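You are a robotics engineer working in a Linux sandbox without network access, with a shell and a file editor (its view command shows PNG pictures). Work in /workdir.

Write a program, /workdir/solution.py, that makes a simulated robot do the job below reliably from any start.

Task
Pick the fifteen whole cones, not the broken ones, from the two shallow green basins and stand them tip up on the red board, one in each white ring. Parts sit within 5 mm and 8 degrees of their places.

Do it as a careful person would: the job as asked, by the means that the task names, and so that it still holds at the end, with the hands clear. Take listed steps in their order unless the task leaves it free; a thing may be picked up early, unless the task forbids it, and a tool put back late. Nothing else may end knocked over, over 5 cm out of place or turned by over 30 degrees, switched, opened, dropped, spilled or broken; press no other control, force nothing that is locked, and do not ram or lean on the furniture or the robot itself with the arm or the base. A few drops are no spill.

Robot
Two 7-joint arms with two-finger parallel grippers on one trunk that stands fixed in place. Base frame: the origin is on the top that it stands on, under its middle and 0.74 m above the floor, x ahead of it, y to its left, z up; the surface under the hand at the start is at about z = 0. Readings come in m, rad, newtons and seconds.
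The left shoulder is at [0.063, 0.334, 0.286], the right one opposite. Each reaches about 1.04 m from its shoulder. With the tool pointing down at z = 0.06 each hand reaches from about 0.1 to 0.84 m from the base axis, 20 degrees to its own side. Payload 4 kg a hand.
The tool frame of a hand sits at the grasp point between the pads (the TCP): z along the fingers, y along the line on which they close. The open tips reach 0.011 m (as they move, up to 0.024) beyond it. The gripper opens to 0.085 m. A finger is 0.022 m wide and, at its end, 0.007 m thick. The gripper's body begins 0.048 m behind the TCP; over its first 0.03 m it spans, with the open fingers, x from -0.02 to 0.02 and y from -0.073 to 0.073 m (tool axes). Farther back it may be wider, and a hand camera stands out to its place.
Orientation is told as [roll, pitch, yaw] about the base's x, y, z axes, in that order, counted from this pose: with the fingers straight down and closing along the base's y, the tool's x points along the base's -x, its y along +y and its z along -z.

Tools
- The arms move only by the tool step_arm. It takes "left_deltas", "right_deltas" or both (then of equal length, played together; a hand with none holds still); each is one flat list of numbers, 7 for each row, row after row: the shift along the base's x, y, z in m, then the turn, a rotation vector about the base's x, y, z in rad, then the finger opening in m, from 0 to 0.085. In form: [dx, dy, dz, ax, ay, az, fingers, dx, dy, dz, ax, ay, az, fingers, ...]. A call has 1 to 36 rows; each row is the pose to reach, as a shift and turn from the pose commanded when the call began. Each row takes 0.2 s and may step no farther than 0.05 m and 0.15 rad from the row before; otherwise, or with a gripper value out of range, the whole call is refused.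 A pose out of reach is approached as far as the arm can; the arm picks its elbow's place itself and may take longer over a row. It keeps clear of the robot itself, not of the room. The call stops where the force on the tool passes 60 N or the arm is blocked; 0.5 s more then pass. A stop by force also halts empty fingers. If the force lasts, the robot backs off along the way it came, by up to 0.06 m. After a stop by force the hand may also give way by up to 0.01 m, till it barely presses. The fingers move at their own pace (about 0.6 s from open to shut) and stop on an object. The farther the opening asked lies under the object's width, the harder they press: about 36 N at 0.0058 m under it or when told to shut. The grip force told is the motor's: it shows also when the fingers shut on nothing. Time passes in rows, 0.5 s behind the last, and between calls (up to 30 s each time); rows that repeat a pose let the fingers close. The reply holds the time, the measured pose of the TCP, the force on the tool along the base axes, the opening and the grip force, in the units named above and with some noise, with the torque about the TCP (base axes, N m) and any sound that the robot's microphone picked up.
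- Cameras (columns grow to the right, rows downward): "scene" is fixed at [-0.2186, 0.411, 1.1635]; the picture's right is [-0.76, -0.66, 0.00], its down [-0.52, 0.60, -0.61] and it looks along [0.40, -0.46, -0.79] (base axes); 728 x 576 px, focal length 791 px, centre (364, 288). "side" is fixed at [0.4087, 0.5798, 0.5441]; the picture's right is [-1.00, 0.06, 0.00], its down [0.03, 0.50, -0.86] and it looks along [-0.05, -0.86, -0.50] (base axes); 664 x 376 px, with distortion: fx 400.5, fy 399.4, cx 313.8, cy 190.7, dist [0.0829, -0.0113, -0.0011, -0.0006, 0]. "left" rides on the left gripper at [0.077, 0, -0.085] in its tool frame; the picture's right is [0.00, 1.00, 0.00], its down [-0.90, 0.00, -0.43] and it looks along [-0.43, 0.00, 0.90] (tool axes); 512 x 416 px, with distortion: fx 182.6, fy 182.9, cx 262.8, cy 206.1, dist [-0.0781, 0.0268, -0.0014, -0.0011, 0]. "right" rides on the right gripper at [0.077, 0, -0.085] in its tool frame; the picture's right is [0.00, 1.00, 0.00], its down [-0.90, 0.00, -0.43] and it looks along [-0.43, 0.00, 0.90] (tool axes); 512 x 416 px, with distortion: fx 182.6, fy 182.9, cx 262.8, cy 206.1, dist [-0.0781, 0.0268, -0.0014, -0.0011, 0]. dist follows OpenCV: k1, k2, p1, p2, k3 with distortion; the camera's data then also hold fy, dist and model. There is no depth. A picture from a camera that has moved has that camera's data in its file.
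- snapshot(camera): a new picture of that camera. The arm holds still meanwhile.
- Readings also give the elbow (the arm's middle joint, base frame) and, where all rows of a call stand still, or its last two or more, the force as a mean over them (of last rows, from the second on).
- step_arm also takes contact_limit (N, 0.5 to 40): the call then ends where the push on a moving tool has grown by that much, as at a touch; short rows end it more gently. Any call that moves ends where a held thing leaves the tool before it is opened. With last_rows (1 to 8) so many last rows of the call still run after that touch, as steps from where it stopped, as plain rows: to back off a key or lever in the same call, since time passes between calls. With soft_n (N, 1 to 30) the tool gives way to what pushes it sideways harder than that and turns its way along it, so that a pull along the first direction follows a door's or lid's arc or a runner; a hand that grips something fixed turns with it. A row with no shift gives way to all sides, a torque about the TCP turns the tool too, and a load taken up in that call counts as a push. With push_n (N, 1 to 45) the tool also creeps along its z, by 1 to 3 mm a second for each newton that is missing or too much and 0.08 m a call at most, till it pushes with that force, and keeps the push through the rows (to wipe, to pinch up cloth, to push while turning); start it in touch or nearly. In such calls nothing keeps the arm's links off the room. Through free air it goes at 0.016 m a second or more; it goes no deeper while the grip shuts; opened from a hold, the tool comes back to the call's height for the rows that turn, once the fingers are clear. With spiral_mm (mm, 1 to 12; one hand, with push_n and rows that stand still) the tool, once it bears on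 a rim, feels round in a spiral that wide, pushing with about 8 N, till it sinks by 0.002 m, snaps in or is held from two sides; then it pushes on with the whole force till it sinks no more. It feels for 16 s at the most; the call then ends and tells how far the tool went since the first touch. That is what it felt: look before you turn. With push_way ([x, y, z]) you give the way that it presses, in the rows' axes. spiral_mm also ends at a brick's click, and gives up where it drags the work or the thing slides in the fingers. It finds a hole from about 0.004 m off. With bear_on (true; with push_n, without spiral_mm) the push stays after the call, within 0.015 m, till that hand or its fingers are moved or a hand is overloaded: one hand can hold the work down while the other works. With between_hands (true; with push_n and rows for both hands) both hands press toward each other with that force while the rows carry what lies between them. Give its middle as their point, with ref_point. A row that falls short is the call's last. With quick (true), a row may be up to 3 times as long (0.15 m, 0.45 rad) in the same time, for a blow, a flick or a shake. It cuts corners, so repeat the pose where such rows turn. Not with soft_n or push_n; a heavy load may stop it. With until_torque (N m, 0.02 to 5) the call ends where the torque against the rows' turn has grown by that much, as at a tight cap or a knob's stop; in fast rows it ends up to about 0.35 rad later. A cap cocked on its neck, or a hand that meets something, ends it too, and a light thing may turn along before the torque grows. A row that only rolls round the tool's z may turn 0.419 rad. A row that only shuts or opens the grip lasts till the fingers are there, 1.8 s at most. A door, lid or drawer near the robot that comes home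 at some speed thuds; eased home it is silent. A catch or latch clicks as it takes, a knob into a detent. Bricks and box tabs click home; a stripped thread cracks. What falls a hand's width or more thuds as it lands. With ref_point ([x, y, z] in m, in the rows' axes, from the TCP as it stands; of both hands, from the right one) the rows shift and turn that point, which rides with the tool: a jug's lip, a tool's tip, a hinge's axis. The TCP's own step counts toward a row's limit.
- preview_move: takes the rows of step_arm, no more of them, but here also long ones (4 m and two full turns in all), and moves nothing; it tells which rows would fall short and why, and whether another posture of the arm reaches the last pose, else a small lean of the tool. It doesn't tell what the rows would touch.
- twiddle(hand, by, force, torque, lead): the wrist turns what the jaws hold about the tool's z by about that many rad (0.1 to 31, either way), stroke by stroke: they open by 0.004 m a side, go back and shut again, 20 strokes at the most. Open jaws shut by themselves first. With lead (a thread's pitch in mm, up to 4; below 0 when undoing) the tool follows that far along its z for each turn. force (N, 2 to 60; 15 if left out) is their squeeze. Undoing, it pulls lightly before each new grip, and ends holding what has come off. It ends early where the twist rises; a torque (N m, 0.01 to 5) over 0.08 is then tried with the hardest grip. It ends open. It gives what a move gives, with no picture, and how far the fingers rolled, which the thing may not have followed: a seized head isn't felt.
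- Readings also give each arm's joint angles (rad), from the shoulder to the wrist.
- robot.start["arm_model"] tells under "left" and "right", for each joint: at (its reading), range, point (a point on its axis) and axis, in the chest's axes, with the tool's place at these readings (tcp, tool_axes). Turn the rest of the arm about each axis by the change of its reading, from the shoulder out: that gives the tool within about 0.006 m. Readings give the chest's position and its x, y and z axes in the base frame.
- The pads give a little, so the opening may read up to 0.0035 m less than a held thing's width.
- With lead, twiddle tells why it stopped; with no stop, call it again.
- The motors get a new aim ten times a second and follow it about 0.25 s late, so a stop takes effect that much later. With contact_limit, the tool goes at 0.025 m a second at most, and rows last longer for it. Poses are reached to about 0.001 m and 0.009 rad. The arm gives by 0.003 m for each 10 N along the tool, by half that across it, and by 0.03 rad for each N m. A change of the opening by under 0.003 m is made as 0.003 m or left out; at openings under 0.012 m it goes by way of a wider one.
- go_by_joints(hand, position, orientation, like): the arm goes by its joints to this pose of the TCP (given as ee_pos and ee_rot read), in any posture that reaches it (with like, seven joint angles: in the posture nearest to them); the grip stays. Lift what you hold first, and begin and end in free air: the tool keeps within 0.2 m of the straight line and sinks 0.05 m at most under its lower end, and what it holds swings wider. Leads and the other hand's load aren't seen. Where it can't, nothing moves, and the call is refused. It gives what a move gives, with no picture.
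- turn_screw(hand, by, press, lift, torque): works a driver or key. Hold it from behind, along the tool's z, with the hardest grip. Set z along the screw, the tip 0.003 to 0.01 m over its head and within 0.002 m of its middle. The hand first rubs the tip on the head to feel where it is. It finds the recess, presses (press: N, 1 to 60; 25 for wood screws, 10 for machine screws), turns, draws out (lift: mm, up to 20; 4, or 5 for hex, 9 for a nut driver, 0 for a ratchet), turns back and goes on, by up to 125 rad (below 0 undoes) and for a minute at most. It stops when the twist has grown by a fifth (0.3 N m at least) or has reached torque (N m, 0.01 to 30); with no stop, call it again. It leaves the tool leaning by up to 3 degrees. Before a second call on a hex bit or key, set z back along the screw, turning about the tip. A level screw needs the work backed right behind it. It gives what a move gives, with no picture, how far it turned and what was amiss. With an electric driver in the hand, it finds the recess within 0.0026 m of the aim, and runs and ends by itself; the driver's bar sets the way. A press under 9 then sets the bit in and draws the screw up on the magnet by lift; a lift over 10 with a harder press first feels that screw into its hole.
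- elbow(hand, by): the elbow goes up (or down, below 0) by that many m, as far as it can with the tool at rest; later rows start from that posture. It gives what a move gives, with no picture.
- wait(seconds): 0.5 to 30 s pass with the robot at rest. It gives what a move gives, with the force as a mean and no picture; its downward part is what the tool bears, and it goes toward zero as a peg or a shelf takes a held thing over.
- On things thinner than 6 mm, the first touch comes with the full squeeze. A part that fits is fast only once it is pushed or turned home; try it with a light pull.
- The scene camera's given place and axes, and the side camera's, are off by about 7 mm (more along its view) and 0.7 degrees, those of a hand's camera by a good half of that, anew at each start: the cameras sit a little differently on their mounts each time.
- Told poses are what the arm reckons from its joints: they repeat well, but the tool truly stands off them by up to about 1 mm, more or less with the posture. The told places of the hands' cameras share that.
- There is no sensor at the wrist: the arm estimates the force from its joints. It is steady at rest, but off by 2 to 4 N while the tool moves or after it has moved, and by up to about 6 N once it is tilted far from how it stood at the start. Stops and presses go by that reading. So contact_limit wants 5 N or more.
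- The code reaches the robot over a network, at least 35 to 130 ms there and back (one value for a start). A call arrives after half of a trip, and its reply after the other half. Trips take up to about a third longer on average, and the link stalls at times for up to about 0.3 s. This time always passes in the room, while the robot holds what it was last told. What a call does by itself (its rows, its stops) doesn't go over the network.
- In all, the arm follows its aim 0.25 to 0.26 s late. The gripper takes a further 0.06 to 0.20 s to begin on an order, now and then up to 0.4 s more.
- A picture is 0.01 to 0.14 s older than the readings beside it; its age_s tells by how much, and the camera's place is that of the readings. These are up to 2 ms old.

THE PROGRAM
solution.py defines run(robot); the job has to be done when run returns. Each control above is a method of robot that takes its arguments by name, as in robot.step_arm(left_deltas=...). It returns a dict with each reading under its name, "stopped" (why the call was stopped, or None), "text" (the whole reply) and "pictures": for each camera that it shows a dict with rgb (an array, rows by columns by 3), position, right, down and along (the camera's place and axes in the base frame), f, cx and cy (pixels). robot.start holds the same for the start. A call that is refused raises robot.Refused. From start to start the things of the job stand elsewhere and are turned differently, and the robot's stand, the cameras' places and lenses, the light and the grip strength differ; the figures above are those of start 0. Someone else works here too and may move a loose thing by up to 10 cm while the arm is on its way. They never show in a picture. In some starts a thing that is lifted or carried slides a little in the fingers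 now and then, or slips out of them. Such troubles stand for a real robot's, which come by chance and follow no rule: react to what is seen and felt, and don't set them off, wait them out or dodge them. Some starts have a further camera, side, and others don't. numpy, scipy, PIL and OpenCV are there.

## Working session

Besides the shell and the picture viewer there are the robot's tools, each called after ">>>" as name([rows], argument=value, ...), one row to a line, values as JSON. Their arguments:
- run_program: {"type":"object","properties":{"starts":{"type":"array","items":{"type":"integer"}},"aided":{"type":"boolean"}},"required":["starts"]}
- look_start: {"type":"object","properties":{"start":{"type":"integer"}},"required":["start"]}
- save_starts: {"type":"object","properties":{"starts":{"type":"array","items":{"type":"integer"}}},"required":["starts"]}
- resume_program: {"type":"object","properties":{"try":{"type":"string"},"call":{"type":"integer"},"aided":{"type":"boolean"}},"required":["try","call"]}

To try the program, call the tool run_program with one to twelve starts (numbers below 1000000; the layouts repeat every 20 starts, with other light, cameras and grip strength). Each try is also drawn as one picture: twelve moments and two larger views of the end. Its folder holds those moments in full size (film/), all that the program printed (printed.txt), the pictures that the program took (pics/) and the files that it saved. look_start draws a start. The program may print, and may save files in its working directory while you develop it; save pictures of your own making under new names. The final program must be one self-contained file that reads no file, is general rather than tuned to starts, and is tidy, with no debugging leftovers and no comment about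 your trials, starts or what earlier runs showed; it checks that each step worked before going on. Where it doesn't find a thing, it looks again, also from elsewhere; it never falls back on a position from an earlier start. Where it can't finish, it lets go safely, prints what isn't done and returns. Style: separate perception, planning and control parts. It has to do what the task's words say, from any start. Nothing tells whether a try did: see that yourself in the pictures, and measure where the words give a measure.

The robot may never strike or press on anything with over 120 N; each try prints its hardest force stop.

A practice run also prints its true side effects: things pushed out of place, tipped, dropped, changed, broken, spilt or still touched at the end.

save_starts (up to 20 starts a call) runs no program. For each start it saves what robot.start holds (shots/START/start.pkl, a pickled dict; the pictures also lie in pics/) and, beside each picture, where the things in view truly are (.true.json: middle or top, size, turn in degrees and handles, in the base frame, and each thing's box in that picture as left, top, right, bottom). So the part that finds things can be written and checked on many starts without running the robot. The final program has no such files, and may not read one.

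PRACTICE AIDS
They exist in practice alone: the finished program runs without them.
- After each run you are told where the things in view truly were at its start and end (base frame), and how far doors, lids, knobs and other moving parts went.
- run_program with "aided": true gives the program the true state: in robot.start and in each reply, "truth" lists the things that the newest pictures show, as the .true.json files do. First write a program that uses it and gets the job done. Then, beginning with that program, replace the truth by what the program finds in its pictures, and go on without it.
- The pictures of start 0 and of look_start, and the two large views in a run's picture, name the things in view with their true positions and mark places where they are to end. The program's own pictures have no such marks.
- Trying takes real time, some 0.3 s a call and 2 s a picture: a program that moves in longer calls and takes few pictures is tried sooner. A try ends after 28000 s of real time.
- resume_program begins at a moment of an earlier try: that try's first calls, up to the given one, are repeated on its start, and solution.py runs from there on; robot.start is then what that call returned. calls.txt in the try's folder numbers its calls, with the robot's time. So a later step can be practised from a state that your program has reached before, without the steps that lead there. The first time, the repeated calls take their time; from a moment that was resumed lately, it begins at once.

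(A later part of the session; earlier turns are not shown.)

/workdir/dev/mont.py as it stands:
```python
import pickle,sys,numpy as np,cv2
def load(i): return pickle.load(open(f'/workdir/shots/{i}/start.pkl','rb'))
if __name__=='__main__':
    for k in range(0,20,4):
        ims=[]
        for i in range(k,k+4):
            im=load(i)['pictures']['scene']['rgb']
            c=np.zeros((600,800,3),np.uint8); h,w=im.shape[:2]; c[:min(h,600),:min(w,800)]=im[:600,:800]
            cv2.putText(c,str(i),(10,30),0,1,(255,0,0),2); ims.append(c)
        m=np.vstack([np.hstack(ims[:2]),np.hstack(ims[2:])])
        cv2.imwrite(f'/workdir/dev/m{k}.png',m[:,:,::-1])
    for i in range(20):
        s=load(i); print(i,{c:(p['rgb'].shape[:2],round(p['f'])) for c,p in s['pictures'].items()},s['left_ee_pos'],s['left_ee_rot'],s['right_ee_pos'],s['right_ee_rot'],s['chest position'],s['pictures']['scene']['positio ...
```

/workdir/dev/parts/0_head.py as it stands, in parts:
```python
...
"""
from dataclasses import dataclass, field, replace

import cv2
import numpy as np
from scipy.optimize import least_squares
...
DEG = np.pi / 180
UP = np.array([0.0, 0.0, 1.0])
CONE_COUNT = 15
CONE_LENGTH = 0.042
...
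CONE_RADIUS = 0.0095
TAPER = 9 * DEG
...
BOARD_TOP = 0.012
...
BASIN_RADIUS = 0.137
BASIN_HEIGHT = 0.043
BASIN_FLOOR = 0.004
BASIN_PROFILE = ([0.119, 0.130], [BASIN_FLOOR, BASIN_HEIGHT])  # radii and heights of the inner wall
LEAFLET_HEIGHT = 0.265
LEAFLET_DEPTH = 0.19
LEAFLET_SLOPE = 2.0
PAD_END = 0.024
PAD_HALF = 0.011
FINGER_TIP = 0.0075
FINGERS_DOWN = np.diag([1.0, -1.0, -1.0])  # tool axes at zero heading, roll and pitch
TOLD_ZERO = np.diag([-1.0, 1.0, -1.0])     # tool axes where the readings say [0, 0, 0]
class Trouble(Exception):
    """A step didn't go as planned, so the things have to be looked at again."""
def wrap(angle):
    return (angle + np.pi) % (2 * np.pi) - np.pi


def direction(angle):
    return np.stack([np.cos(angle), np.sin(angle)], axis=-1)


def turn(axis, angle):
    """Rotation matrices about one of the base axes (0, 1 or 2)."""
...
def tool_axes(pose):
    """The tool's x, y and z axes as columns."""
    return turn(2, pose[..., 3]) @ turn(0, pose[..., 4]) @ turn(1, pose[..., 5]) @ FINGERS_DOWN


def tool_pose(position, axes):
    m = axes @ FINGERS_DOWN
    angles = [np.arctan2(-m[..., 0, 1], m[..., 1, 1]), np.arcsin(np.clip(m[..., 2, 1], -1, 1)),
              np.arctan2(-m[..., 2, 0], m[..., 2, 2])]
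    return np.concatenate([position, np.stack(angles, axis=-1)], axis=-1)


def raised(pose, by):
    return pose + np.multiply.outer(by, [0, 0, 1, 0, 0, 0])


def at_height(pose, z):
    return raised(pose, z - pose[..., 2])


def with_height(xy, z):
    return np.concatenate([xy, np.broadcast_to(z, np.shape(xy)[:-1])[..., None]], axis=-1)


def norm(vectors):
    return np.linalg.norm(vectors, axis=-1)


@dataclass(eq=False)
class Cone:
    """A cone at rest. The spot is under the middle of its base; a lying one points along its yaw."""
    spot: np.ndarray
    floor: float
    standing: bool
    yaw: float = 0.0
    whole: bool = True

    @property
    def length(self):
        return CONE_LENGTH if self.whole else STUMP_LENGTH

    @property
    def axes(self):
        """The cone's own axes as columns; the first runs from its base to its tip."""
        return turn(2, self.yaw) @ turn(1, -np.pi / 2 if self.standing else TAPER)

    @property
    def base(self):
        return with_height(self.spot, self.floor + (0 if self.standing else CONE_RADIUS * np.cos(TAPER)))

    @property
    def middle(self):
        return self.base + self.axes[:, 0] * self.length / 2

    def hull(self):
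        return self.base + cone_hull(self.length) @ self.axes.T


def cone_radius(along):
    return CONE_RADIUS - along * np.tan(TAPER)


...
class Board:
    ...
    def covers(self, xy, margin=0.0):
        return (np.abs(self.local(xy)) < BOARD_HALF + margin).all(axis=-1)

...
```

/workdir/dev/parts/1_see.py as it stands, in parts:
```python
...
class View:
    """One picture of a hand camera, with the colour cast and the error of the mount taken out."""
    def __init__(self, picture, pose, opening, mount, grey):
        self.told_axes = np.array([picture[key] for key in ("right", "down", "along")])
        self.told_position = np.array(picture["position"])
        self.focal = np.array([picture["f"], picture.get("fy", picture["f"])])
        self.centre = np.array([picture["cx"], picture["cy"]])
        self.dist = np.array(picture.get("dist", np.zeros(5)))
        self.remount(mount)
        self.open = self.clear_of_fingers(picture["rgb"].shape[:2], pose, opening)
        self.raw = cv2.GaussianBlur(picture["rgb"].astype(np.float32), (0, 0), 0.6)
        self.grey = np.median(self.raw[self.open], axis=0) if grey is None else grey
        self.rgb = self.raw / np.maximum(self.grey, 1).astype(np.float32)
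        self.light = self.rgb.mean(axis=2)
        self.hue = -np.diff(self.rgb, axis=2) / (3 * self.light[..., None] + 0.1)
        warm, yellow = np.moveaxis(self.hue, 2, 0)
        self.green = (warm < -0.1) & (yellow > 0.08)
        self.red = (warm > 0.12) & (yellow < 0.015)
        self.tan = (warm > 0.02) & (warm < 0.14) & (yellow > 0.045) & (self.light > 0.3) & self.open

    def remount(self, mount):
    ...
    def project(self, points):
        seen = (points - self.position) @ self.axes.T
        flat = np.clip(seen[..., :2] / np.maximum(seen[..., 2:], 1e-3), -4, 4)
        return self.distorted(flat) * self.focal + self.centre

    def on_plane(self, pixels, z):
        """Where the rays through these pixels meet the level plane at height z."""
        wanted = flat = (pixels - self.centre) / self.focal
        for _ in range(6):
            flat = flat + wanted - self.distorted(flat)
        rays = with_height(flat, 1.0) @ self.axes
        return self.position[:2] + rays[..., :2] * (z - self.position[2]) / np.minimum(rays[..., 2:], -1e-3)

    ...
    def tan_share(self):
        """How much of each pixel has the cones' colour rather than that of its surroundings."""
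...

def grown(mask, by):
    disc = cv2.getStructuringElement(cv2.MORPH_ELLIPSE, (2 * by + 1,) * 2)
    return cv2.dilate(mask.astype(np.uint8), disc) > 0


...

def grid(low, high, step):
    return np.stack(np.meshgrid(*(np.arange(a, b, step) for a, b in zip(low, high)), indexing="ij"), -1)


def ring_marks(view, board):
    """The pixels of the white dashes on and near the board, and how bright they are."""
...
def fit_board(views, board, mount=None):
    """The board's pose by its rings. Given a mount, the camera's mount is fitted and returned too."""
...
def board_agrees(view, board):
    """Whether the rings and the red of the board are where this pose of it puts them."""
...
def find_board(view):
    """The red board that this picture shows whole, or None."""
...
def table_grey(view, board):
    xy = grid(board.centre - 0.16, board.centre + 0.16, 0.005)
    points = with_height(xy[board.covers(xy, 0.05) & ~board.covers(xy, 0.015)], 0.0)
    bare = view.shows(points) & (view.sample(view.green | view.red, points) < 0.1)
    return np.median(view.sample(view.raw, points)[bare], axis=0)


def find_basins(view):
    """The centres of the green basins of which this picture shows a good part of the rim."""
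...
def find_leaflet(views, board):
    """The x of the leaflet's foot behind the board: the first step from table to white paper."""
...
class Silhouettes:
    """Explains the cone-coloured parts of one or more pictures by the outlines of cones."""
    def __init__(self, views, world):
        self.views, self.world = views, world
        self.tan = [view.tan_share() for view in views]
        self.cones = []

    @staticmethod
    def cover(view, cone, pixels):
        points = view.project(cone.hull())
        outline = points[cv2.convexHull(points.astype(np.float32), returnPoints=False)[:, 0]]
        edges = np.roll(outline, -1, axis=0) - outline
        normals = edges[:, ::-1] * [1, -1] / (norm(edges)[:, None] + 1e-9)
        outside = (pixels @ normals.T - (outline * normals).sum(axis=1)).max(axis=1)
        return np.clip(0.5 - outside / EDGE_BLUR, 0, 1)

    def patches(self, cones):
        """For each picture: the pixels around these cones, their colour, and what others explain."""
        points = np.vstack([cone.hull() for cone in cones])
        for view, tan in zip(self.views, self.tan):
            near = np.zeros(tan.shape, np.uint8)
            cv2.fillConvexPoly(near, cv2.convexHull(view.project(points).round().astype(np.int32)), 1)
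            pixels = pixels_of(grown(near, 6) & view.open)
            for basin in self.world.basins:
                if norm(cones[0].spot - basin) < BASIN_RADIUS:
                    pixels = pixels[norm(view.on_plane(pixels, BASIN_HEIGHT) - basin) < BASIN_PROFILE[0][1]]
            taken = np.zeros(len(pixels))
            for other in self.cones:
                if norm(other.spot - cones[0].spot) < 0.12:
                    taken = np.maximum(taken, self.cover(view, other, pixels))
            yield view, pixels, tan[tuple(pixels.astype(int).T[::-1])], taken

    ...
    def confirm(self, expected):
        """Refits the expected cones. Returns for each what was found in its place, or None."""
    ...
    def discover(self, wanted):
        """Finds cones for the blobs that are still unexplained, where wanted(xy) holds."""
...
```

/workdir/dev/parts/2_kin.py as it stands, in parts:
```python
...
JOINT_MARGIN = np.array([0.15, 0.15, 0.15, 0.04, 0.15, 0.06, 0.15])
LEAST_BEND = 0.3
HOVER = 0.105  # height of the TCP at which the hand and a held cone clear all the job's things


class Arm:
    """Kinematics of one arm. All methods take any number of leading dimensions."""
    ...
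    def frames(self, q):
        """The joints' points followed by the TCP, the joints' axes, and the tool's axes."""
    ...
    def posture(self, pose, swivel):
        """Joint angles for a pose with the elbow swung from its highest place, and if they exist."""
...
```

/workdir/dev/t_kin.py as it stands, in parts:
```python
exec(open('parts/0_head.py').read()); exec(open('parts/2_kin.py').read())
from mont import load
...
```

View /workdir/dev/sheet.png

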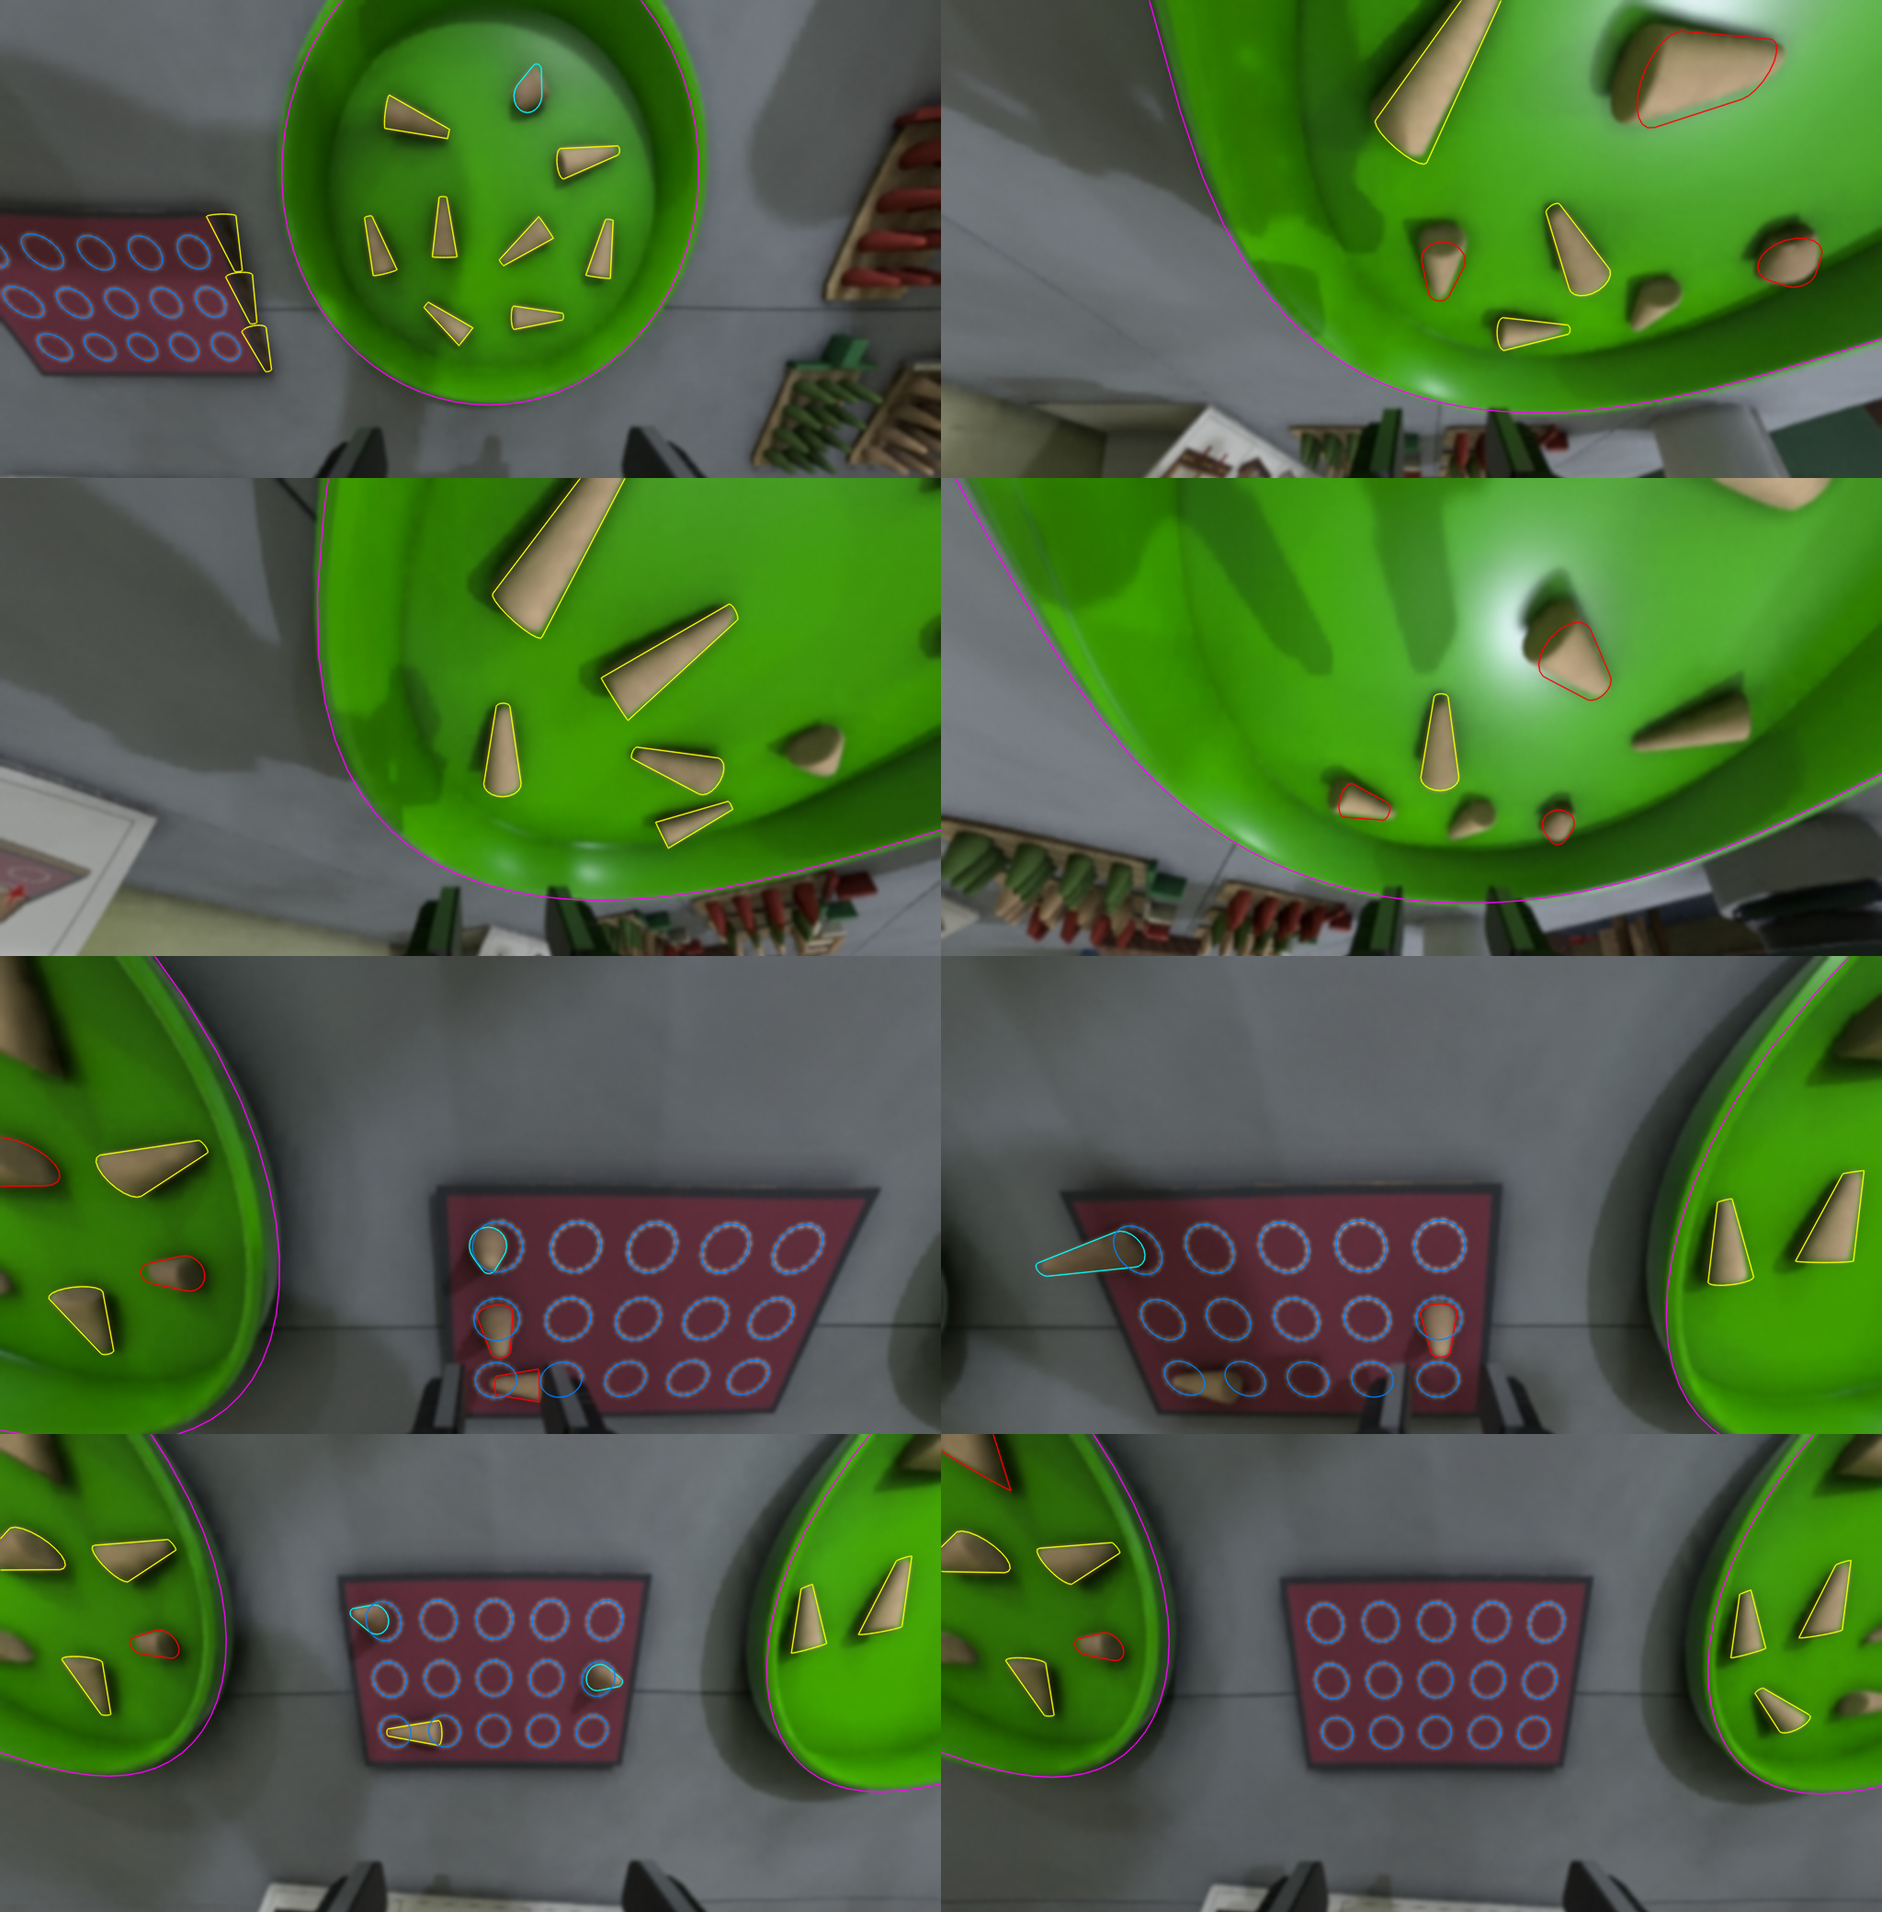

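```bash
cd /workdir; ls runs/005_start0 runs/005_start0/pics | head -30; df -h /workdir | tail -1; du -sh runs/005_start0; cat runs/005_start0/printed.txt | head -24 | cut -c1-220; head -c 600 runs/005_start0/calls.txt; python3 - <<'EOF'
import sys; sys.path.insert(0,'/workdir/dev')
from mont import load
for i in range(20):
    s=load(i); print(i,s['left_ee_pos'],s['left_ee_rot'],s['right_ee_pos'],s['right_ee_rot'],s['left_joint angles'][6],s['right_joint angles'][6])
EOF
```

```text
runs/005_start0:
calls.txt
film
film.png
log.pkl
pics
printed.txt
solution.py

runs/005_start0/pics:
000_left.json
000_left.png
000_right.json
000_right.png
000_scene.json
000_scene.png
000_side.json
000_side.png
004_right.json
004_right.png
006_right.json
006_right.png
010_right.json
010_right.png
013_right.json
013_right.png
016_right.json
016_right.png
018_right.json
018_right.png
/dev/vda        252G  1.6G   80G   2% /
45M	runs/005_start0
4.7 left None [-0.4 -0.2  0.2] [ 0.    -0.002  0.001] [-1.283, 0.593, -1.944, 1.744, 0.55, 1.628, 2.447] 0.0853 0.0 [-0.6, -1.2, -0.5]
7.1 right None [-0.4  0.  -0.2] [-0.003  0.     0.   ] [0.86, 0.272, 0.817, 2.002, -0.239, 0.963, -3.065] 0.0853 0.2 [0.1, -0.8, 0.1]
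    board whole cone [0.304, -0.031, 0.01] 14.0 99 in tool [ 95.6 229.6 189.1]
10.0 right None [-0.5  0.3 -0.2] [-0.002 -0.002  0.002] [1.569, 1.344, 2.037, 1.536, -1.332, 2.032, -3.061] 0.0853 0.0 [-0.8, 0.4, 1.2]
    basin whole cone [0.361, 0.096, 0.01] -90.0 99 in tool [ -1.2  36.1 189.7]
13.2 right None [-0.4  0.6 -0.1] [-0.002 -0.     0.003] [1.632, 1.143, 1.56, 1.529, -1.141, 1.58, -1.67] 0.0316 0.1 [-0.1, -0.2, 0.9]
15.0 right None [-0.2  0.1  0.4] [-0.001 -0.     0.   ] [1.445, 1.044, 1.311, 2.108, -1.777, 1.484, -0.902] 0.0316 0.0 [0.4, 1.1, 0.9]
    pregrasp whole cone [0.361, 0.096, 0.01] -90.0 99 in tool [51.7 -0.2 76.2]
16.3 right None [-0.2  0.4 -0.1] [-0.001 -0.     0.   ] [1.405, 1.166, 1.218, 2.122, -1.911, 1.497, -0.819] 0.0316 0.1 [0.8, 0.4, 1.1]
17.7 right None [-0.3  0.1  0.1] [-0.003 -0.     0.   ] [1.393, 1.194, 1.189, 2.122, -1.946, 1.494, -0.796] 0.0316 0.1 [0.9, 0.0, 0.3]
    around whole cone [0.361, 0.096, 0.01] -90.0 99 in tool [ 8.4 -0.3 20.8]
19.3 right None [-0.3  0.1 -0. ] [-0.003 -0.     0.   ] [1.393, 1.194, 1.187, 2.122, -1.946, 1.494, -0.796] 0.0144 35.4 [0.7, 0.1, 0.2]
    closed whole cone [0.361, 0.096, 0.01] -87.0 99 in tool [ 8.4 -0.3 20.7]
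20.5 right None [-0.2 -0.1  0.5] [-0.002 -0.     0.   ] [1.454, 1.026, 1.335, 2.103, -1.752, 1.489, -0.922] 0.0144 35.6 [-0.6, 0.7, 0.0]
    lifted whole cone [0.361, 0.096, 0.091] -87.0 99 in tool [ 7.9 -0.2 20.4]
22.5 right None [-0.1  0.   0.2] [-0.002  0.001  0.003] [1.497, 1.011, 1.707, 2.136, -1.021, 1.382, -0.944] 0.0144 35.8 [-1.1, -0.4, 0.8]
24.9 right None [-0.1 -0.6 -0. ] [0.001 0.    0.   ] [1.503, 1.719, 1.634, 1.944, -0.696, 1.257, -1.251] 0.0144 36.0 [0.8, 2.5, 0.9]
    over whole cone [0.385, -0.34, 0.093] -90.0 162 in tool [ 8.  -0.1 20.2]
    over whole cone [0.385, -0.34, 0.093] -90.0 162 in tool [ 8.  -0.1 20.2]
26.1 right None [-0.1 -0.3 -0. ] [ 0.002 -0.001 -0.   ] [1.51, 1.796, 1.534, 1.915, -0.782, 1.241, -1.328] 0.0144 36.2 [0.5, 0.4, 2.0]
    near whole cone [0.385, -0.34, 0.039] -90.0 162 in tool [ 8.2 -0.1 20.4]
27.2 right None [-0.4 -0.1  0.2] [0.002 0.    0.   ] [1.511, 1.817, 1.538, 1.911, -0.801, 1.251, -1.325] 0.0144 36.1 [0.8, 1.1, 1.6]
    down whole cone [0.385, -0.34, 0.033] -90.0 162 in tool [ 8.1 -0.4 20.7]
28.8 right None [-0.4 -0.1  0.1] [ 0.002 -0.    -0.002] [1.511, 1.817, 1.538, 1.911, -0.801, 1.251, -1.325] 0.0264 0.1 [0.9, 1.1, 1.6]
1 4.7 s step_arm
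2 7.1 s step_arm
3 7.1 s snapshot
4 10.0 s step_arm
5 10.1 s snapshot
6 13.2 s step_arm
7 15.0 s step_arm
8 15.0 s snapshot
9 16.3 s step_arm
10 17.7 s step_arm
11 17.7 s snapshot
12 19.3 s step_arm
13 19.4 s snapshot
14 20.5 s step_arm
15 20.6 s snapshot
16 22.5 s step_arm
17 24.9 s step_arm
18 24.9 s snapshot
19 25.0 s snapshot
20 26.1 s step_arm
21 26.2 s snapshot
22 27.2 s step_arm
23 27.2 s snapshot
24 28.8 s step_arm
25 28.8 s snapshot
26 30.0 s step_arm
27 30.1 s snapshot
28 32.5 s step_arm
29 34.5 s step_arm
30 36.2 s step_arm
31 36.2 s snapshot
32 37.4 s step_arm
33 30 [0.5415, -0.0485, 0.3001] [0.0, -0.002, 0.001] [0.3994, -0.531, 0.3461] [-0.002, 0.0, 0.0] 2.421 -2.45
1 [0.5565, 0.384, 0.2473] [0.0, 0.0, 0.0] [0.3686, -0.073, 0.3306] [0.002, 0.0, 0.002] -2.66 2.384
2 [0.4336, 0.1543, 0.3179] [0.002, 0.0, 0.002] [0.4694, -0.2744, 0.3209] [0.0, -0.002, 0.0] 2.515 2.438
3 [0.3691, -0.0741, 0.3458] [0.0, 0.0, 0.002] [0.4505, -0.603, 0.2563] [-0.002, 0.0, 0.0] 2.244 -2.388
4 [0.4534, -0.0778, 0.3314] [0.0, 0.0, 0.0] [0.2098, -0.7814, 0.3035] [-0.002, 0.0, 0.0] 2.4 -1.723
5 [0.4537, -0.0771, 0.346] [0.0, -0.002, 0.0] [0.4353, -0.6231, 0.3063] [0.0, 0.0, 0.0] 2.365 -2.349
6 [0.3687, -0.0738, 0.3462] [0.0, 0.0, 0.0] [0.2062, -0.7816, 0.2838] [0.0, 0.002, -0.002] 2.244 -1.73
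7 [0.5432, -0.0235, 0.2864] [0.0, 0.0, -0.002] [0.4269, -0.6196, 0.2658] [0.0, 0.0, 0.001] 2.459 -2.377
8 [0.3764, -0.0067, 0.2726] [0.0, 0.0, 0.002] [0.07, -0.8053, 0.2436] [0.0, 0.0, 0.002] 2.281 -1.426
9 [0.452, -0.0831, 0.2525] [0.0, 0.0, 0.0] [0.063, -0.6762, 0.3458] [0.002, 0.0, 0.003] 2.396 -1.562
10 [0.5431, -0.0052, 0.3079] [0.0, 0.0, 0.0] [0.4079, -0.4733, 0.3098] [0.0, 0.002, 0.002] 2.489 -2.578
11 [0.3744, -0.0373, 0.2582] [0.0, 0.0, 0.002] [0.402, -0.6098, 0.261] [-0.002, 0.0, 0.0] 2.15 -2.356
12 [0.369, -0.0733, 0.3351] [0.0, 0.0, 0.0] [0.4628, -0.5926, 0.264] [0.0, 0.002, 0.002] 2.227 -2.396
13 [0.5356, -0.0929, 0.242] [0.0, 0.0, 0.002] [0.4653, -0.5911, 0.2379] [0.0, 0.0, 0.002] 2.44 -2.416
14 [0.3759, -0.0172, 0.2715] [0.0, 0.0, 0.0] [0.3644, -0.459, 0.3457] [0.001, -0.002, 0.001] 2.265 -2.71
15 [0.3735, -0.0509, 0.2435] [0.0, 0.0, 0.004] [0.2065, -0.7816, 0.2579] [-0.002, 0.0, 0.0] 2.138 -1.744
16 [0.5424, -0.0303, 0.3363] [0.0, 0.0, 0.0] [0.0696, -0.6792, 0.3376] [0.002, 0.0, 0.0] 2.519 -1.55
17 [0.5436, -0.0053, 0.2822] [0.0, 0.0, 0.002] [0.4246, -0.563, 0.2654] [0.0, 0.0, 0.0] 2.386 -2.4
18 [0.4518, -0.0857, 0.3406] [0.0, 0.0, 0.0] [0.4215, -0.6235, 0.2916] [-0.001, -0.001, 0.0] 2.384 -2.368
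19 [0.4359, 0.1459, 0.339] [0.0, 0.0, 0.002] [0.5035, -0.2038, 0.2775] [0.0, 0.0, 0.0] 2.475 2.471
```

```bash
cd /workdir/dev; python3 - <<'EOF'
import re
p='parts/0_head.py'; s=open(p).read()
s=s[:s.index('@dataclass\nclass World')]+'''@dataclass
class World:
    """What is known of the table. Until they are seen, the leaflet and the side wall are taken as near."""
    board: Board = None
    basins: list = field(default_factory=list)
    cones: list = field(default_factory=list)
    leaflet: float = 0.45  # x of its foot
    wall: float = -0.5     # y up to which the room is known to be free on the right

    def basin_at(self, xy):
        return next((basin for basin in self.basins if norm(xy - basin) < BASIN_RADIUS), None)

    def floor_at(self, xy):
        if self.basin_at(xy) is not None:
            return BASIN_FLOOR
        return BOARD_TOP if self.board.covers(xy) else 0.0

    @property
    def span(self):
        """The stretch of y that belongs to this job."""
        middles = [basin[1] for basin in self.basins] + [self.board.centre[1]]
        return min(middles) - BASIN_RADIUS - 0.05, max(middles) + BASIN_RADIUS + 0.04

    def in_job_area(self, xy):
        x, y = xy[..., 0], xy[..., 1]
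        inside = (x > 0.05) & (x < self.leaflet - 0.005) & (y > self.span[0]) & (y < self.span[1])
        return np.any([inside] + [norm(xy - basin) < BASIN_RADIUS for basin in self.basins], axis=0)

    def ring_miss(self, cone):
        """How far a cone stands from the middle of the nearest ring."""
        return norm(self.board.rings - cone.spot).min() if cone.standing else np.inf
'''
s=s.replace('''def norm(vectors):
    return np.linalg.norm(vectors, axis=-1)
''','''def norm(vectors):
    return np.linalg.norm(vectors, axis=-1)


def grid(low, high, step):
    return np.stack(np.meshgrid(*(np.arange(a, b, step) for a, b in zip(low, high)), indexing="ij"), -1)
''')
s=s.replace('''        return self.base + self.axes[:, 0] * self.length / 2''','''        return self.base + self.axes[..., 0] * self.length / 2''')
s=s.replace('from dataclasses import dataclass, field, replace\n','from dataclasses import dataclass, field, replace\nfrom functools import lru_cache\nfrom itertools import product\n')
open(p,'w').write(s)
p='parts/1_see.py'; s=open(p).read()
s=s.replace('''def grid(low, high, step):
    return np.stack(np.meshgrid(*(np.arange(a, b, step) for a, b in zip(low, high)), indexing="ij"), -1)


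''','')
s=s.replace("self.grey = np.median(self.raw[self.open], axis=0) if grey is None else grey","self.grey = commonest_grey(self.raw[self.open]) if grey is None else grey")
s=s.replace("        self.tan = (warm > 0.02) & (warm < 0.14) & (yellow > 0.045) & (self.light > 0.3) & self.open\n",
"        self.tan = (np.abs(warm - 0.03) < 0.11) & (yellow > 0.045) & (yellow + 1.5 * warm > 0.09)\n        self.tan &= (self.light > 0.2) & self.open\n")
s=s.replace('''def grown(mask, by):''','''def commonest_grey(colours):
    pale = np.ptp(colours, axis=1) < 0.35 * colours.mean(axis=1)
    return np.median(colours[pale] if pale.any() else colours, axis=0)


def grown(mask, by):''')
s=s.replace('''        self.tan = [view.tan_share() for view in views]
        self.cones = []
''','''        self.tan = [view.tan_share() for view in views]
        self.usable = [view.open & ~self.board_sides(view) for view in views]
        self.cones = []

    def board_sides(self, view):
        """Mask of the board's wooden sides, which have much the colour of the cones."""
        mask = np.zeros(view.open.shape, np.uint8)
        corners = self.world.board.corners()
        for a, b in zip(corners, np.roll(corners, -1, axis=0)):
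            if (view.position[:2] - a) @ ((a + b) / 2 - self.world.board.centre) > 0:
                edge = np.linspace(a, b, 12)
                side = np.vstack([with_height(edge, 0.0), with_height(edge[::-1], BOARD_TOP)])
                cv2.fillPoly(mask, [view.project(side).round().astype(np.int32)], 1)
        return grown(mask, 2)
''')
s=s.replace("for view, tan in zip(self.views, self.tan):\n            near","for view, tan, usable in zip(self.views, self.tan, self.usable):\n            near")
s=s.replace("grown(near, 6) & view.open","grown(near, 6) & usable")
s=s.replace('''        for view, tan in zip(self.views, self.tan):
            blobs = (tan > 0.5) & view.open''','''        for view, tan, usable in zip(self.views, self.tan, self.usable):
            blobs = (tan > 0.5) & usable''')
s=s.replace('''            for basin in self.world.basins:
                if norm(cones[0].spot - basin) < BASIN_RADIUS:
                    pixels = pixels[norm(view.on_plane(pixels, BASIN_HEIGHT) - basin) < BASIN_PROFILE[0][1]]
''','''            for basin in self.world.basins:
                across = norm(view.on_plane(pixels, BASIN_HEIGHT) - basin)
                if norm(cones[0].spot - basin) < BASIN_RADIUS:
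                    pixels = pixels[across < BASIN_PROFILE[0][1]]
                elif not cones[0].standing:
                    pixels = pixels[across > BASIN_RADIUS]
''')
open(p,'w').write(s)
p='parts/2_kin.py'; s=open(p).read()
s=s.replace("LEAST_BEND = 0.3\n","LEAST_BEND = 0.3\nLINK_RADIUS = 0.055\n")
open(p,'w').write(s.rstrip()+'\n')
EOF
cat > parts/3_plan.py <<'EOF'


class Room:
    """A height map of all that the hand may not touch, each thing widened by a margin."""
    ORIGIN = np.array([-0.5, -1.2])
    CELL = 0.001

    def __init__(self, world, margin, without=None):
        self.map = np.zeros((1400, 2200), np.float32)
        behind = self.ORIGIN[0] + np.arange(len(self.map)) * self.CELL + margin + 0.01 - world.leaflet
        slope = np.clip(behind * LEAFLET_SLOPE, 0, LEAFLET_HEIGHT + margin)
        self.map[:] = np.where(behind > LEAFLET_DEPTH, 9, slope)[:, None]
        self.map[:, :self.cells(np.array([0, world.wall + margin]))[1]] = 9
        self.add(np.zeros(2), 0.14, lambda xy: np.select([norm(xy) < 0.07, norm(xy) < 0.13], [9, 0.12]))
        if world.board:
            others = self.map[self.cells(np.array([0.12, 0]))[0]:, self.cells(np.array([0, world.span[1]]))[1]:]
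            np.maximum(others, 0.075, out=others)
            self.add(world.board.centre, 0.15, lambda xy: BOARD_TOP * world.board.covers(xy + world.board.centre, margin))
        for basin in world.basins:
            self.add(basin, 0.15, lambda xy: np.interp(norm(xy) + margin, *BASIN_PROFILE) * (norm(xy) < BASIN_RADIUS + margin))
        for cone in world.cones:
            if cone is not without:
                self.add(cone.spot, 0.06, lambda xy: self.cone_top(cone, xy, margin))

    @staticmethod
    def cone_top(cone, xy, margin):
        if cone.standing:
            inside = CONE_RADIUS + margin - norm(xy)
            return (cone.floor + np.minimum(inside / np.tan(TAPER), cone.length)) * (inside > 0)
        along, across = np.moveaxis(xy @ turn(2, cone.yaw)[:2, :2], -1, 0)
        radius = cone_radius(np.clip(along - margin, 0, None))
        inside = (along > -margin - 0.0015) & (along < cone.length + margin) & (np.abs(across) < radius + margin)
        return (cone.floor + 2 * radius) * inside

    def cells(self, xy):
        return np.clip((xy - self.ORIGIN) / self.CELL + 0.5, 0, np.array(self.map.shape) - 1).astype(np.int32)

    def add(self, centre, reach, height):
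        low, high = self.cells(centre - reach), self.cells(centre + reach)
        window = self.map[low[0]:high[0], low[1]:high[1]]
        window[:] = np.maximum(window, height(self.ORIGIN + grid(low, high, 1) * self.CELL - centre))

    def gap(self, points):
        """The least height above the map among each set of points."""
        cells = self.cells(points[..., :2])
        return (points[..., 2] - self.map[cells[..., 0], cells[..., 1]]).min(axis=-1)


@lru_cache
def hand_points(opening):
    """Points on the fingers and on the rest of the hand, in the tool's axes."""
    def surface(boxes, step):
        points = []
        for box in boxes:
            lines = [np.linspace(a, b, int(np.ceil((b - a) / step)) + 1) for a, b in box]
            block = np.stack(np.meshgrid(*lines, indexing="ij"), -1).reshape(-1, 3)
            points.append(block[np.isclose(block[..., None], box).any(axis=(1, 2))])
        return np.vstack(points + [part * [1, -1, 1] for part in points])

    pad, h = (-PAD_HALF, PAD_HALF), opening / 2
    fingers = [(pad, (h, h + FINGER_TIP), (0.017, PAD_END)),
               (pad, (h, h + 0.0135), (-0.014, 0.017)),
               ((-0.015, 0.015), (h, h + 0.034), (-0.035, -0.014))]
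    body = [((-0.02, 0.02), (0, h + 0.045), (-0.05, -0.035)),
            ((-0.02, 0.02), (0, 0.069), (-0.085, -0.05)),
            ((-0.02, 0.02), (0, 0.045), (-0.1, -0.085)),
            ((-0.038, 0.038), (0, 0.038), (-0.14, -0.1)),
            ((-0.047, 0.047), (0, 0.047), (-0.2, -0.14)),
            ((-0.055, -0.031), (0, 0.019), (-0.122, -0.084)),
            ((0.035, 0.088), (0, 0.019), (-0.116, -0.0835)),
            ((0.088, 0.098), (0, 0.019), (-0.116, -0.092)),
            ((0.035, 0.08), (0, 0.046), (-0.17, -0.134))]
    return surface(fingers, 0.005), surface(body, 0.014)


def placed(points, poses):
    return poses[..., None, :3] + points @ np.swapaxes(tool_axes(poses), -1, -2)


class Clearance:
    """Judges how well the hand keeps clear of everything but one cone."""

    def __init__(self, world, without=None):
        self.wide, self.easy, self.tight = (Room(world, margin, without) for margin in (0.008, 0.004, 0.0015))

    def cost(self, poses, opening):
        """0 with ample room, more with little room, and infinite where the hand would touch."""
        fingers, body = hand_points(opening)
        cost = np.full(len(poses), np.inf)
        free = np.flatnonzero(self.wide.gap(placed(body, poses)) > 0.004)
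        points = placed(fingers, poses[free])
        lower = np.where(fingers[:, 2] > 0.01, 0.0005, 0.003)[:, None] * UP
        cost[free] = np.select([self.easy.gap(points - lower) > 0, self.tight.gap(points - lower / 2) > 0], [0, 1.5], np.inf)
        return cost


@dataclass(eq=False)
class Grip:
    """A way to hold a cone. `upright` tells whether the cone is put down standing."""
    cone: Cone
    pose: np.ndarray
    opening: float
    width: float
    upright: bool
    cost: float

    def pose_for(self, cone):
        """Where the tool is when the cone in this grip has that other place, or places."""
        motion = cone.axes @ self.cone.axes.T
        return tool_pose(cone.base + motion @ (self.pose[:3] - self.cone.base), motion @ tool_axes(self.pose))


def grip_on(cone, axes, along, offset, opening, gap, upright, cost):
    """The grip that has the point `along` the cone's axis at `offset` (tool x and y), and the tips
    `gap` above the floor. None if the pads wouldn't reach well round the cone."""
    anchor = cone.base + along * cone.axes[:, 0]
    position = anchor - axes[:, :2] @ offset
    lowest = position[2] + axes[2, 2] * PAD_END - np.abs(axes[2, :2]) @ [PAD_HALF, opening / 2 + FINGER_TIP]
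    position = position + axes[:, 2] * (cone.floor + gap - lowest) / axes[2, 2]
    if (anchor - position) @ axes[:, 2] > PAD_END - 0.0022:
        return None
    steps = np.arange(0, CONE_LENGTH, 0.0005)
    axis = (cone.base + steps[:, None] * cone.axes[:, 0] - position) @ axes
    thickest = steps[(np.abs(axis[:, 0]) < PAD_HALF) & (axis[:, 2] < PAD_END)][0]
    return Grip(cone, tool_pose(position, axes), opening, 2 * cone_radius(thickest), upright, cost)


def raising_grips(cone):
    """Grips on a lying cone that lean over its tip and leave its base free to be stood on."""
    for (lean, cost), (opening, pinch) in product(((40, 0), (35, 0.2), (45, 0.3)), ((0.032, 0), (0.026, 0.5))):
        along = 0.0015 + 2 * PAD_HALF * np.cos(lean * DEG - TAPER)
        axes = turn(2, cone.yaw) @ turn(1, lean * DEG) @ FINGERS_DOWN
        offset = [PAD_HALF - 0.004 * np.sin(lean * DEG), 0]
        yield grip_on(cone, axes, along, offset, opening, 0.002, True, cost + pinch)


def shifting_grips(cone):
    """Steep grips on the thick end of a lying cone, to lay it down elsewhere."""
    for lean, roll, flip, (opening, aside) in product((0, 15, -15, 28, -28), (0, 6, -6, 11, -11), (0, np.pi),
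                                                      ((0.032, 0), (0.026, 0), (0.028, 0.002), (0.028, -0.002))):
        axes = cone.axes @ turn(0, roll * DEG) @ turn(1, lean * DEG - TAPER) @ turn(2, flip) @ FINGERS_DOWN
        offset = np.cos(flip) * np.array([0.004 if lean > 0 else -0.004, aside])
        cost = abs(lean) / 60 + abs(roll) / 12 + 80 * (0.032 - opening) + 200 * abs(aside)
        yield grip_on(cone, axes, 0.002, offset, opening, 0.002, False, cost)


def steep_grips(cone):
    """Grips from above on a standing cone."""
    for heading, lean in product(np.arange(24) * 15, (0, 10, -10, 20, -20)):
        axes = turn(2, heading * DEG) @ turn(1, lean * DEG) @ FINGERS_DOWN
        opening = 0.025 if cone.floor == BOARD_TOP else 0.032
        yield grip_on(cone, axes, 0.012, [0, 0], opening, 0.008 - abs(lean) * 1e-4, True, abs(lean) / 15)


def release_opening(grip):
    return round(grip.width + (0.005 if grip.cone.standing else 0.011), 3)


class Planner:
    """Chooses grips, places and paths for one arm, from its present joint angles."""
    BENDS = [(0, 0, 0), (0, 0, 1), (0.08, 0, 0), (0.08, 0.06, 1), (0.16, 0.1, 1), (-0.08, 0, 1), (-0.15, 0.1, 1)]
    BALL_SKIN = LINK_RADIUS * np.array([(0, 0, -1), (1, 0, -0.5), (-1, 0, -0.5), (0, 1, -0.5), (0, -1, -0.5)])

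    def __init__(self, arm, q, pose, world, other_balls, failures=()):
        self.arm, self.q, self.pose, self.world = arm, q, pose, world
        self.other_balls, self.failures = other_balls, failures
        self.room = Room(world, 0.012)

    def reach_cost(self, poses):
        """How awkward the best posture is for each pose; infinite if there is none."""
        swivels = np.array([0, 0.5, -0.5, 1.0, -1.0])
        q, exists = self.arm.posture(poses[:, None], swivels)
        cost = np.where(exists, self.arm.strain(q) + swivels ** 2, np.inf).min(axis=1)
        return np.where(self.near_own_base(poses), np.inf, cost)

    def near_own_base(self, poses):
        hand = placed(np.array([(0, 0, 0), (0, 0, -0.07), (0.06, 0, -0.12), (0, 0, -0.2)]), poses)
        column = norm(hand[..., :2] - self.arm.shoulder[:2]) < 0.125
        return (column & (hand[..., 2] < self.arm.shoulder[2] + 0.12)).any(axis=-1)

    def paths(self, start, goals):
        """Paths of several shapes from the start to each goal, turning either way round."""
        share = np.linspace(0, 1, 21)[:, None]
        bump = np.sin(np.pi * share)
        paths = []
        for long_way in (0, 1):
            change = goals - start
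            change[:, 3] = wrap(change[:, 3]) - long_way * 2 * np.pi * np.sign(wrap(change[:, 3]))
            line = start + share * change[:, None]
            outward = line[..., :2] - self.arm.shoulder[:2]
            for bulge, lift, straighten in self.BENDS:
                path = raised(line, lift * bump[:, 0])
                path[..., :2] += bulge * bump * outward / norm(outward)[..., None]
                path[..., 4:] *= 1 - straighten * np.minimum(1.3 * bump, 1)
                paths.append(path)
        return np.stack(paths, axis=1)

    def blocked(self, path, track):
        """For each step of a path: whether the hand or the arm comes too near anything."""
        fingers, body = hand_points(0.035)
        balls = self.arm.balls(track)
        skin = (balls[:, 3:10, None] + self.BALL_SKIN).reshape(len(path), -1, 3)
        hit = self.room.gap(placed(np.vstack([fingers[::7], body[::2]]), path)) < 0.012
        hit |= (self.room.gap(skin) < 0.01) | self.near_own_base(path)
        return hit | (norm(balls[:, :, None] - self.other_balls).min(axis=(1, 2)) < 2.6 * LINK_RADIUS)

    def routes(self, goals, costs, q=None, start=None, loaded=False):
        """Free paths to hover over the goals, best first: (goal's index, path, joint angles there)."""
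        q, start = (self.q, self.pose) if q is None else (q, start)
        if not len(goals):
            return
        paths = self.paths(start, at_height(goals, np.maximum(goals[:, 2], HOVER)))
        ends = paths[:, :, -1:]
        descents = raised(ends, (goals[:, 2, None, None] - ends[..., 2]) * np.array([0.5, 1]))
        tracks, fine = self.arm.follow(q, np.concatenate([paths, descents], axis=2))
        strain = self.arm.strain(tracks)
        elbow = self.arm.frames(tracks[:, :, -1])[0][..., 3, 2]
        total = costs[:, None] + 0.25 * np.abs(np.diff(tracks, axis=2)).max(axis=-1).sum(axis=-1)
        total += strain.max(axis=-1) / 2 + strain[..., -1] + 4 * np.clip(0.4 - elbow, 0, None)
        total += 1.5 * norm(np.diff(paths[..., :3], axis=2)).sum(axis=-1)
        standing = np.reshape([cone.spot for cone in self.world.cones if cone.standing], (-1, 2))
        if loaded:
            total += 3 * (norm(paths[..., None, :2] - standing) < 0.035).any(axis=-1).mean(axis=-1)
        done = set()
        for index, shape in np.argwhere(fine)[np.argsort(total[fine])]:
            if index not in done:
                path, track = paths[index, shape], tracks[index, shape, :-2]
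                hit = self.blocked(path, track)
                if not hit[-1] and not (hit & ~np.logical_and.accumulate(hit)).any():
                    done.add(index)
                    yield index, path, track[-1]

    def shortlist(self, poses, costs, extra_cost, count):
        """The indices and full costs of the best poses that are in reach and have room."""
        costs = costs + self.reach_cost(poses)
        for failed in self.failures:
            costs = costs + 2.0 * ((norm(poses[:, :3] - failed[:3]) < 0.01) & (norm(wrap(poses[:, 3:] - failed[3:])) < 0.15))
        order = np.argsort(costs)[:np.isfinite(costs).sum()]
        kept = order[:0]
        for first in range(0, len(order), 100):
            batch = order[first:first + 100]
            costs[batch] += extra_cost(batch)
            kept = np.r_[kept, batch[np.isfinite(costs[batch])]]
            if len(kept) >= 2 * count:
                break
        kept = kept[np.argsort(costs[kept])][:count]
        return kept, costs[kept]

    def looks(self, target, distance, headings=np.arange(12) * 30 * DEG):
        """Paths to poses from which the camera sees the target from above, best first."""
        tilts = np.array([(0, 0), (0, 15), (0, -15), (15, 0), (-15, 0), (0, 27), (0, -27)]) * DEG
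        poses = np.array([(0, 0, 0, heading, *tilt) for heading in headings for tilt in tilts])
        poses[:, :3] = with_height(target, 0.0) - tool_axes(poses) @ [0.065, 0, distance - 0.085]
        poses = at_height(poses, np.maximum(poses[:, 2], HOVER))
        kept, costs = self.shortlist(poses, 5 * norm(poses[:, 4:]), lambda batch: 0, 30)
        return (path for _, path, _ in self.routes(poses[kept], costs))

    def rests(self):
        """Paths to poses in which the hand is high up and out of the way, best first."""
        side = np.sign(self.arm.shoulder[1])
        angles = np.array(list(product(side * np.array([45, 25, 0]) * DEG, np.arange(8) * 45 * DEG)))
        xy = self.arm.shoulder[:2] + 0.24 * direction(angles[:, 0])
        poses = np.column_stack([with_height(xy, 0.42), angles[:, 1], np.zeros((len(xy), 2))])
        kept, costs = self.shortlist(poses, -2 * side * angles[:, 0], lambda batch: 0, 24)
        return (path for _, path, _ in self.routes(poses[kept], costs))

    def picks(self, cone, family, to_ring):
        """Grips on the cone with which it can be taken to a place, and the paths to them, best first."""
        grips = [grip for grip in family(cone) if grip]
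        poses, clearance = np.array([grip.pose for grip in grips]), Clearance(self.world, cone)
        kept, costs = self.shortlist(poses, np.array([grip.cost for grip in grips]), lambda batch: np.concatenate(
            [clearance.cost(poses[i:i + 1], grips[i].opening) for i in batch]), 40)
        tried = set()
        for index, path, q in self.routes(poses[kept], costs):
            grip = grips[kept[index]]
            kind = (round(grip.pose[5] / DEG), round(q[6] / 2))
            if kind not in tried and next(self.places(grip, to_ring, clearance, q, path[-1]), None):
                yield grip, path
            tried.add(kind)

    def free_spots(self, held):
        """Spots of the bare table near the board with room round them."""
        world = self.world
        y = world.board.centre[1]
        spots = grid((0.14, y - 0.3), (world.leaflet - 0.035, y + 0.3), 0.02).reshape(-1, 2)
        free = world.in_job_area(spots) & ~world.board.covers(spots, 0.04)
        for basin in world.basins:
            free &= norm(spots - basin) > BASIN_RADIUS + 0.04
        for cone in world.cones:
            free &= (norm(spots - cone.middle[:2]) > 0.07) | (cone is held)
        return spots[free]

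    def free_rings(self, held):
        rings = self.world.board.rings
        others = [cone.hull()[:, :2] for cone in self.world.cones if cone is not held]
        return rings[norm(rings[:, None] - np.vstack(others + [(9, 9)])).min(axis=1) > CONE_RADIUS + 0.008]

    def places(self, grip, to_ring, clearance, q=None, start=None):
        """Where to put a held cone down and the paths there, best first."""
        world, source = self.world, grip.cone
        spots = self.free_rings(source) if to_ring else self.free_spots(source)
        if to_ring:
            away = norm(spots - source.spot)
            preference = 40 * away if source.floor == BOARD_TOP else -25 * away
        else:
            preference = 3 * norm(spots - source.spot) + 3 * norm(spots - world.board.centre)
            preference += 20 * np.clip(np.abs(norm(spots - self.arm.shoulder[:2]) - 0.45) - 0.17, 0, None)
        yaws = np.arange(24) * 15 * DEG + (world.board.yaw + source.yaw - grip.pose[3]) * to_ring
        spots, yaws = np.repeat(spots, len(yaws), axis=0), np.tile(yaws, len(spots))
        targets = Cone(spots, BOARD_TOP if to_ring else 0.0, grip.upright, yaws)
        poses, costs = grip.pose_for(targets), np.repeat(preference, 24)
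        if not len(poses):
            return
        following = None
        if not grip.upright:
            targets.spot = spots - 0.02 * direction(yaws)
            poses, following = grip.pose_for(targets), next(raising_grips(source))
            costs = costs + self.reach_cost(following.pose_for(targets))

        def room_cost(batch):
            cost = clearance.cost(poses[batch], release_opening(grip))
            if following:
                cost += clearance.cost(following.pose_for(targets)[batch], following.opening)
            return cost

        kept, costs = self.shortlist(poses, costs, room_cost, 40)
        for index, path, _ in self.routes(poses[kept], costs, q, start, loaded=True):
            yield replace(targets, spot=targets.spot[kept[index]], yaw=yaws[kept[index]]), path
EOF
cat > parts/4_hand.py <<'EOF'


# =============================================================================================
# Control: one hand's moves, grips and pictures
# =============================================================================================

SQUEEZE = 0.0035  # how far the opening asked lies under the cone's width


class Hand:
    """Drives one arm and checks that each move and grip came out as asked."""

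    def __init__(self, robot, name):
        self.robot, self.name = robot, name
        self.arm = Arm(name, robot.start)
        self.reading = robot.start
        self.asked = min(self.width, 0.085)
        self.mount, self.grey, self.calibrated = np.zeros(6), None, False

    def read(self, key):
        return np.array(self.reading[f"{self.name}_{key}"])

    @property
    def pose(self):
        return tool_pose(self.read("ee_pos"), Rotation.from_euler("xyz", self.read("ee_rot")).as_matrix() @ TOLD_ZERO)

    @property
    def q(self):
        return self.read("joint angles")

    @property
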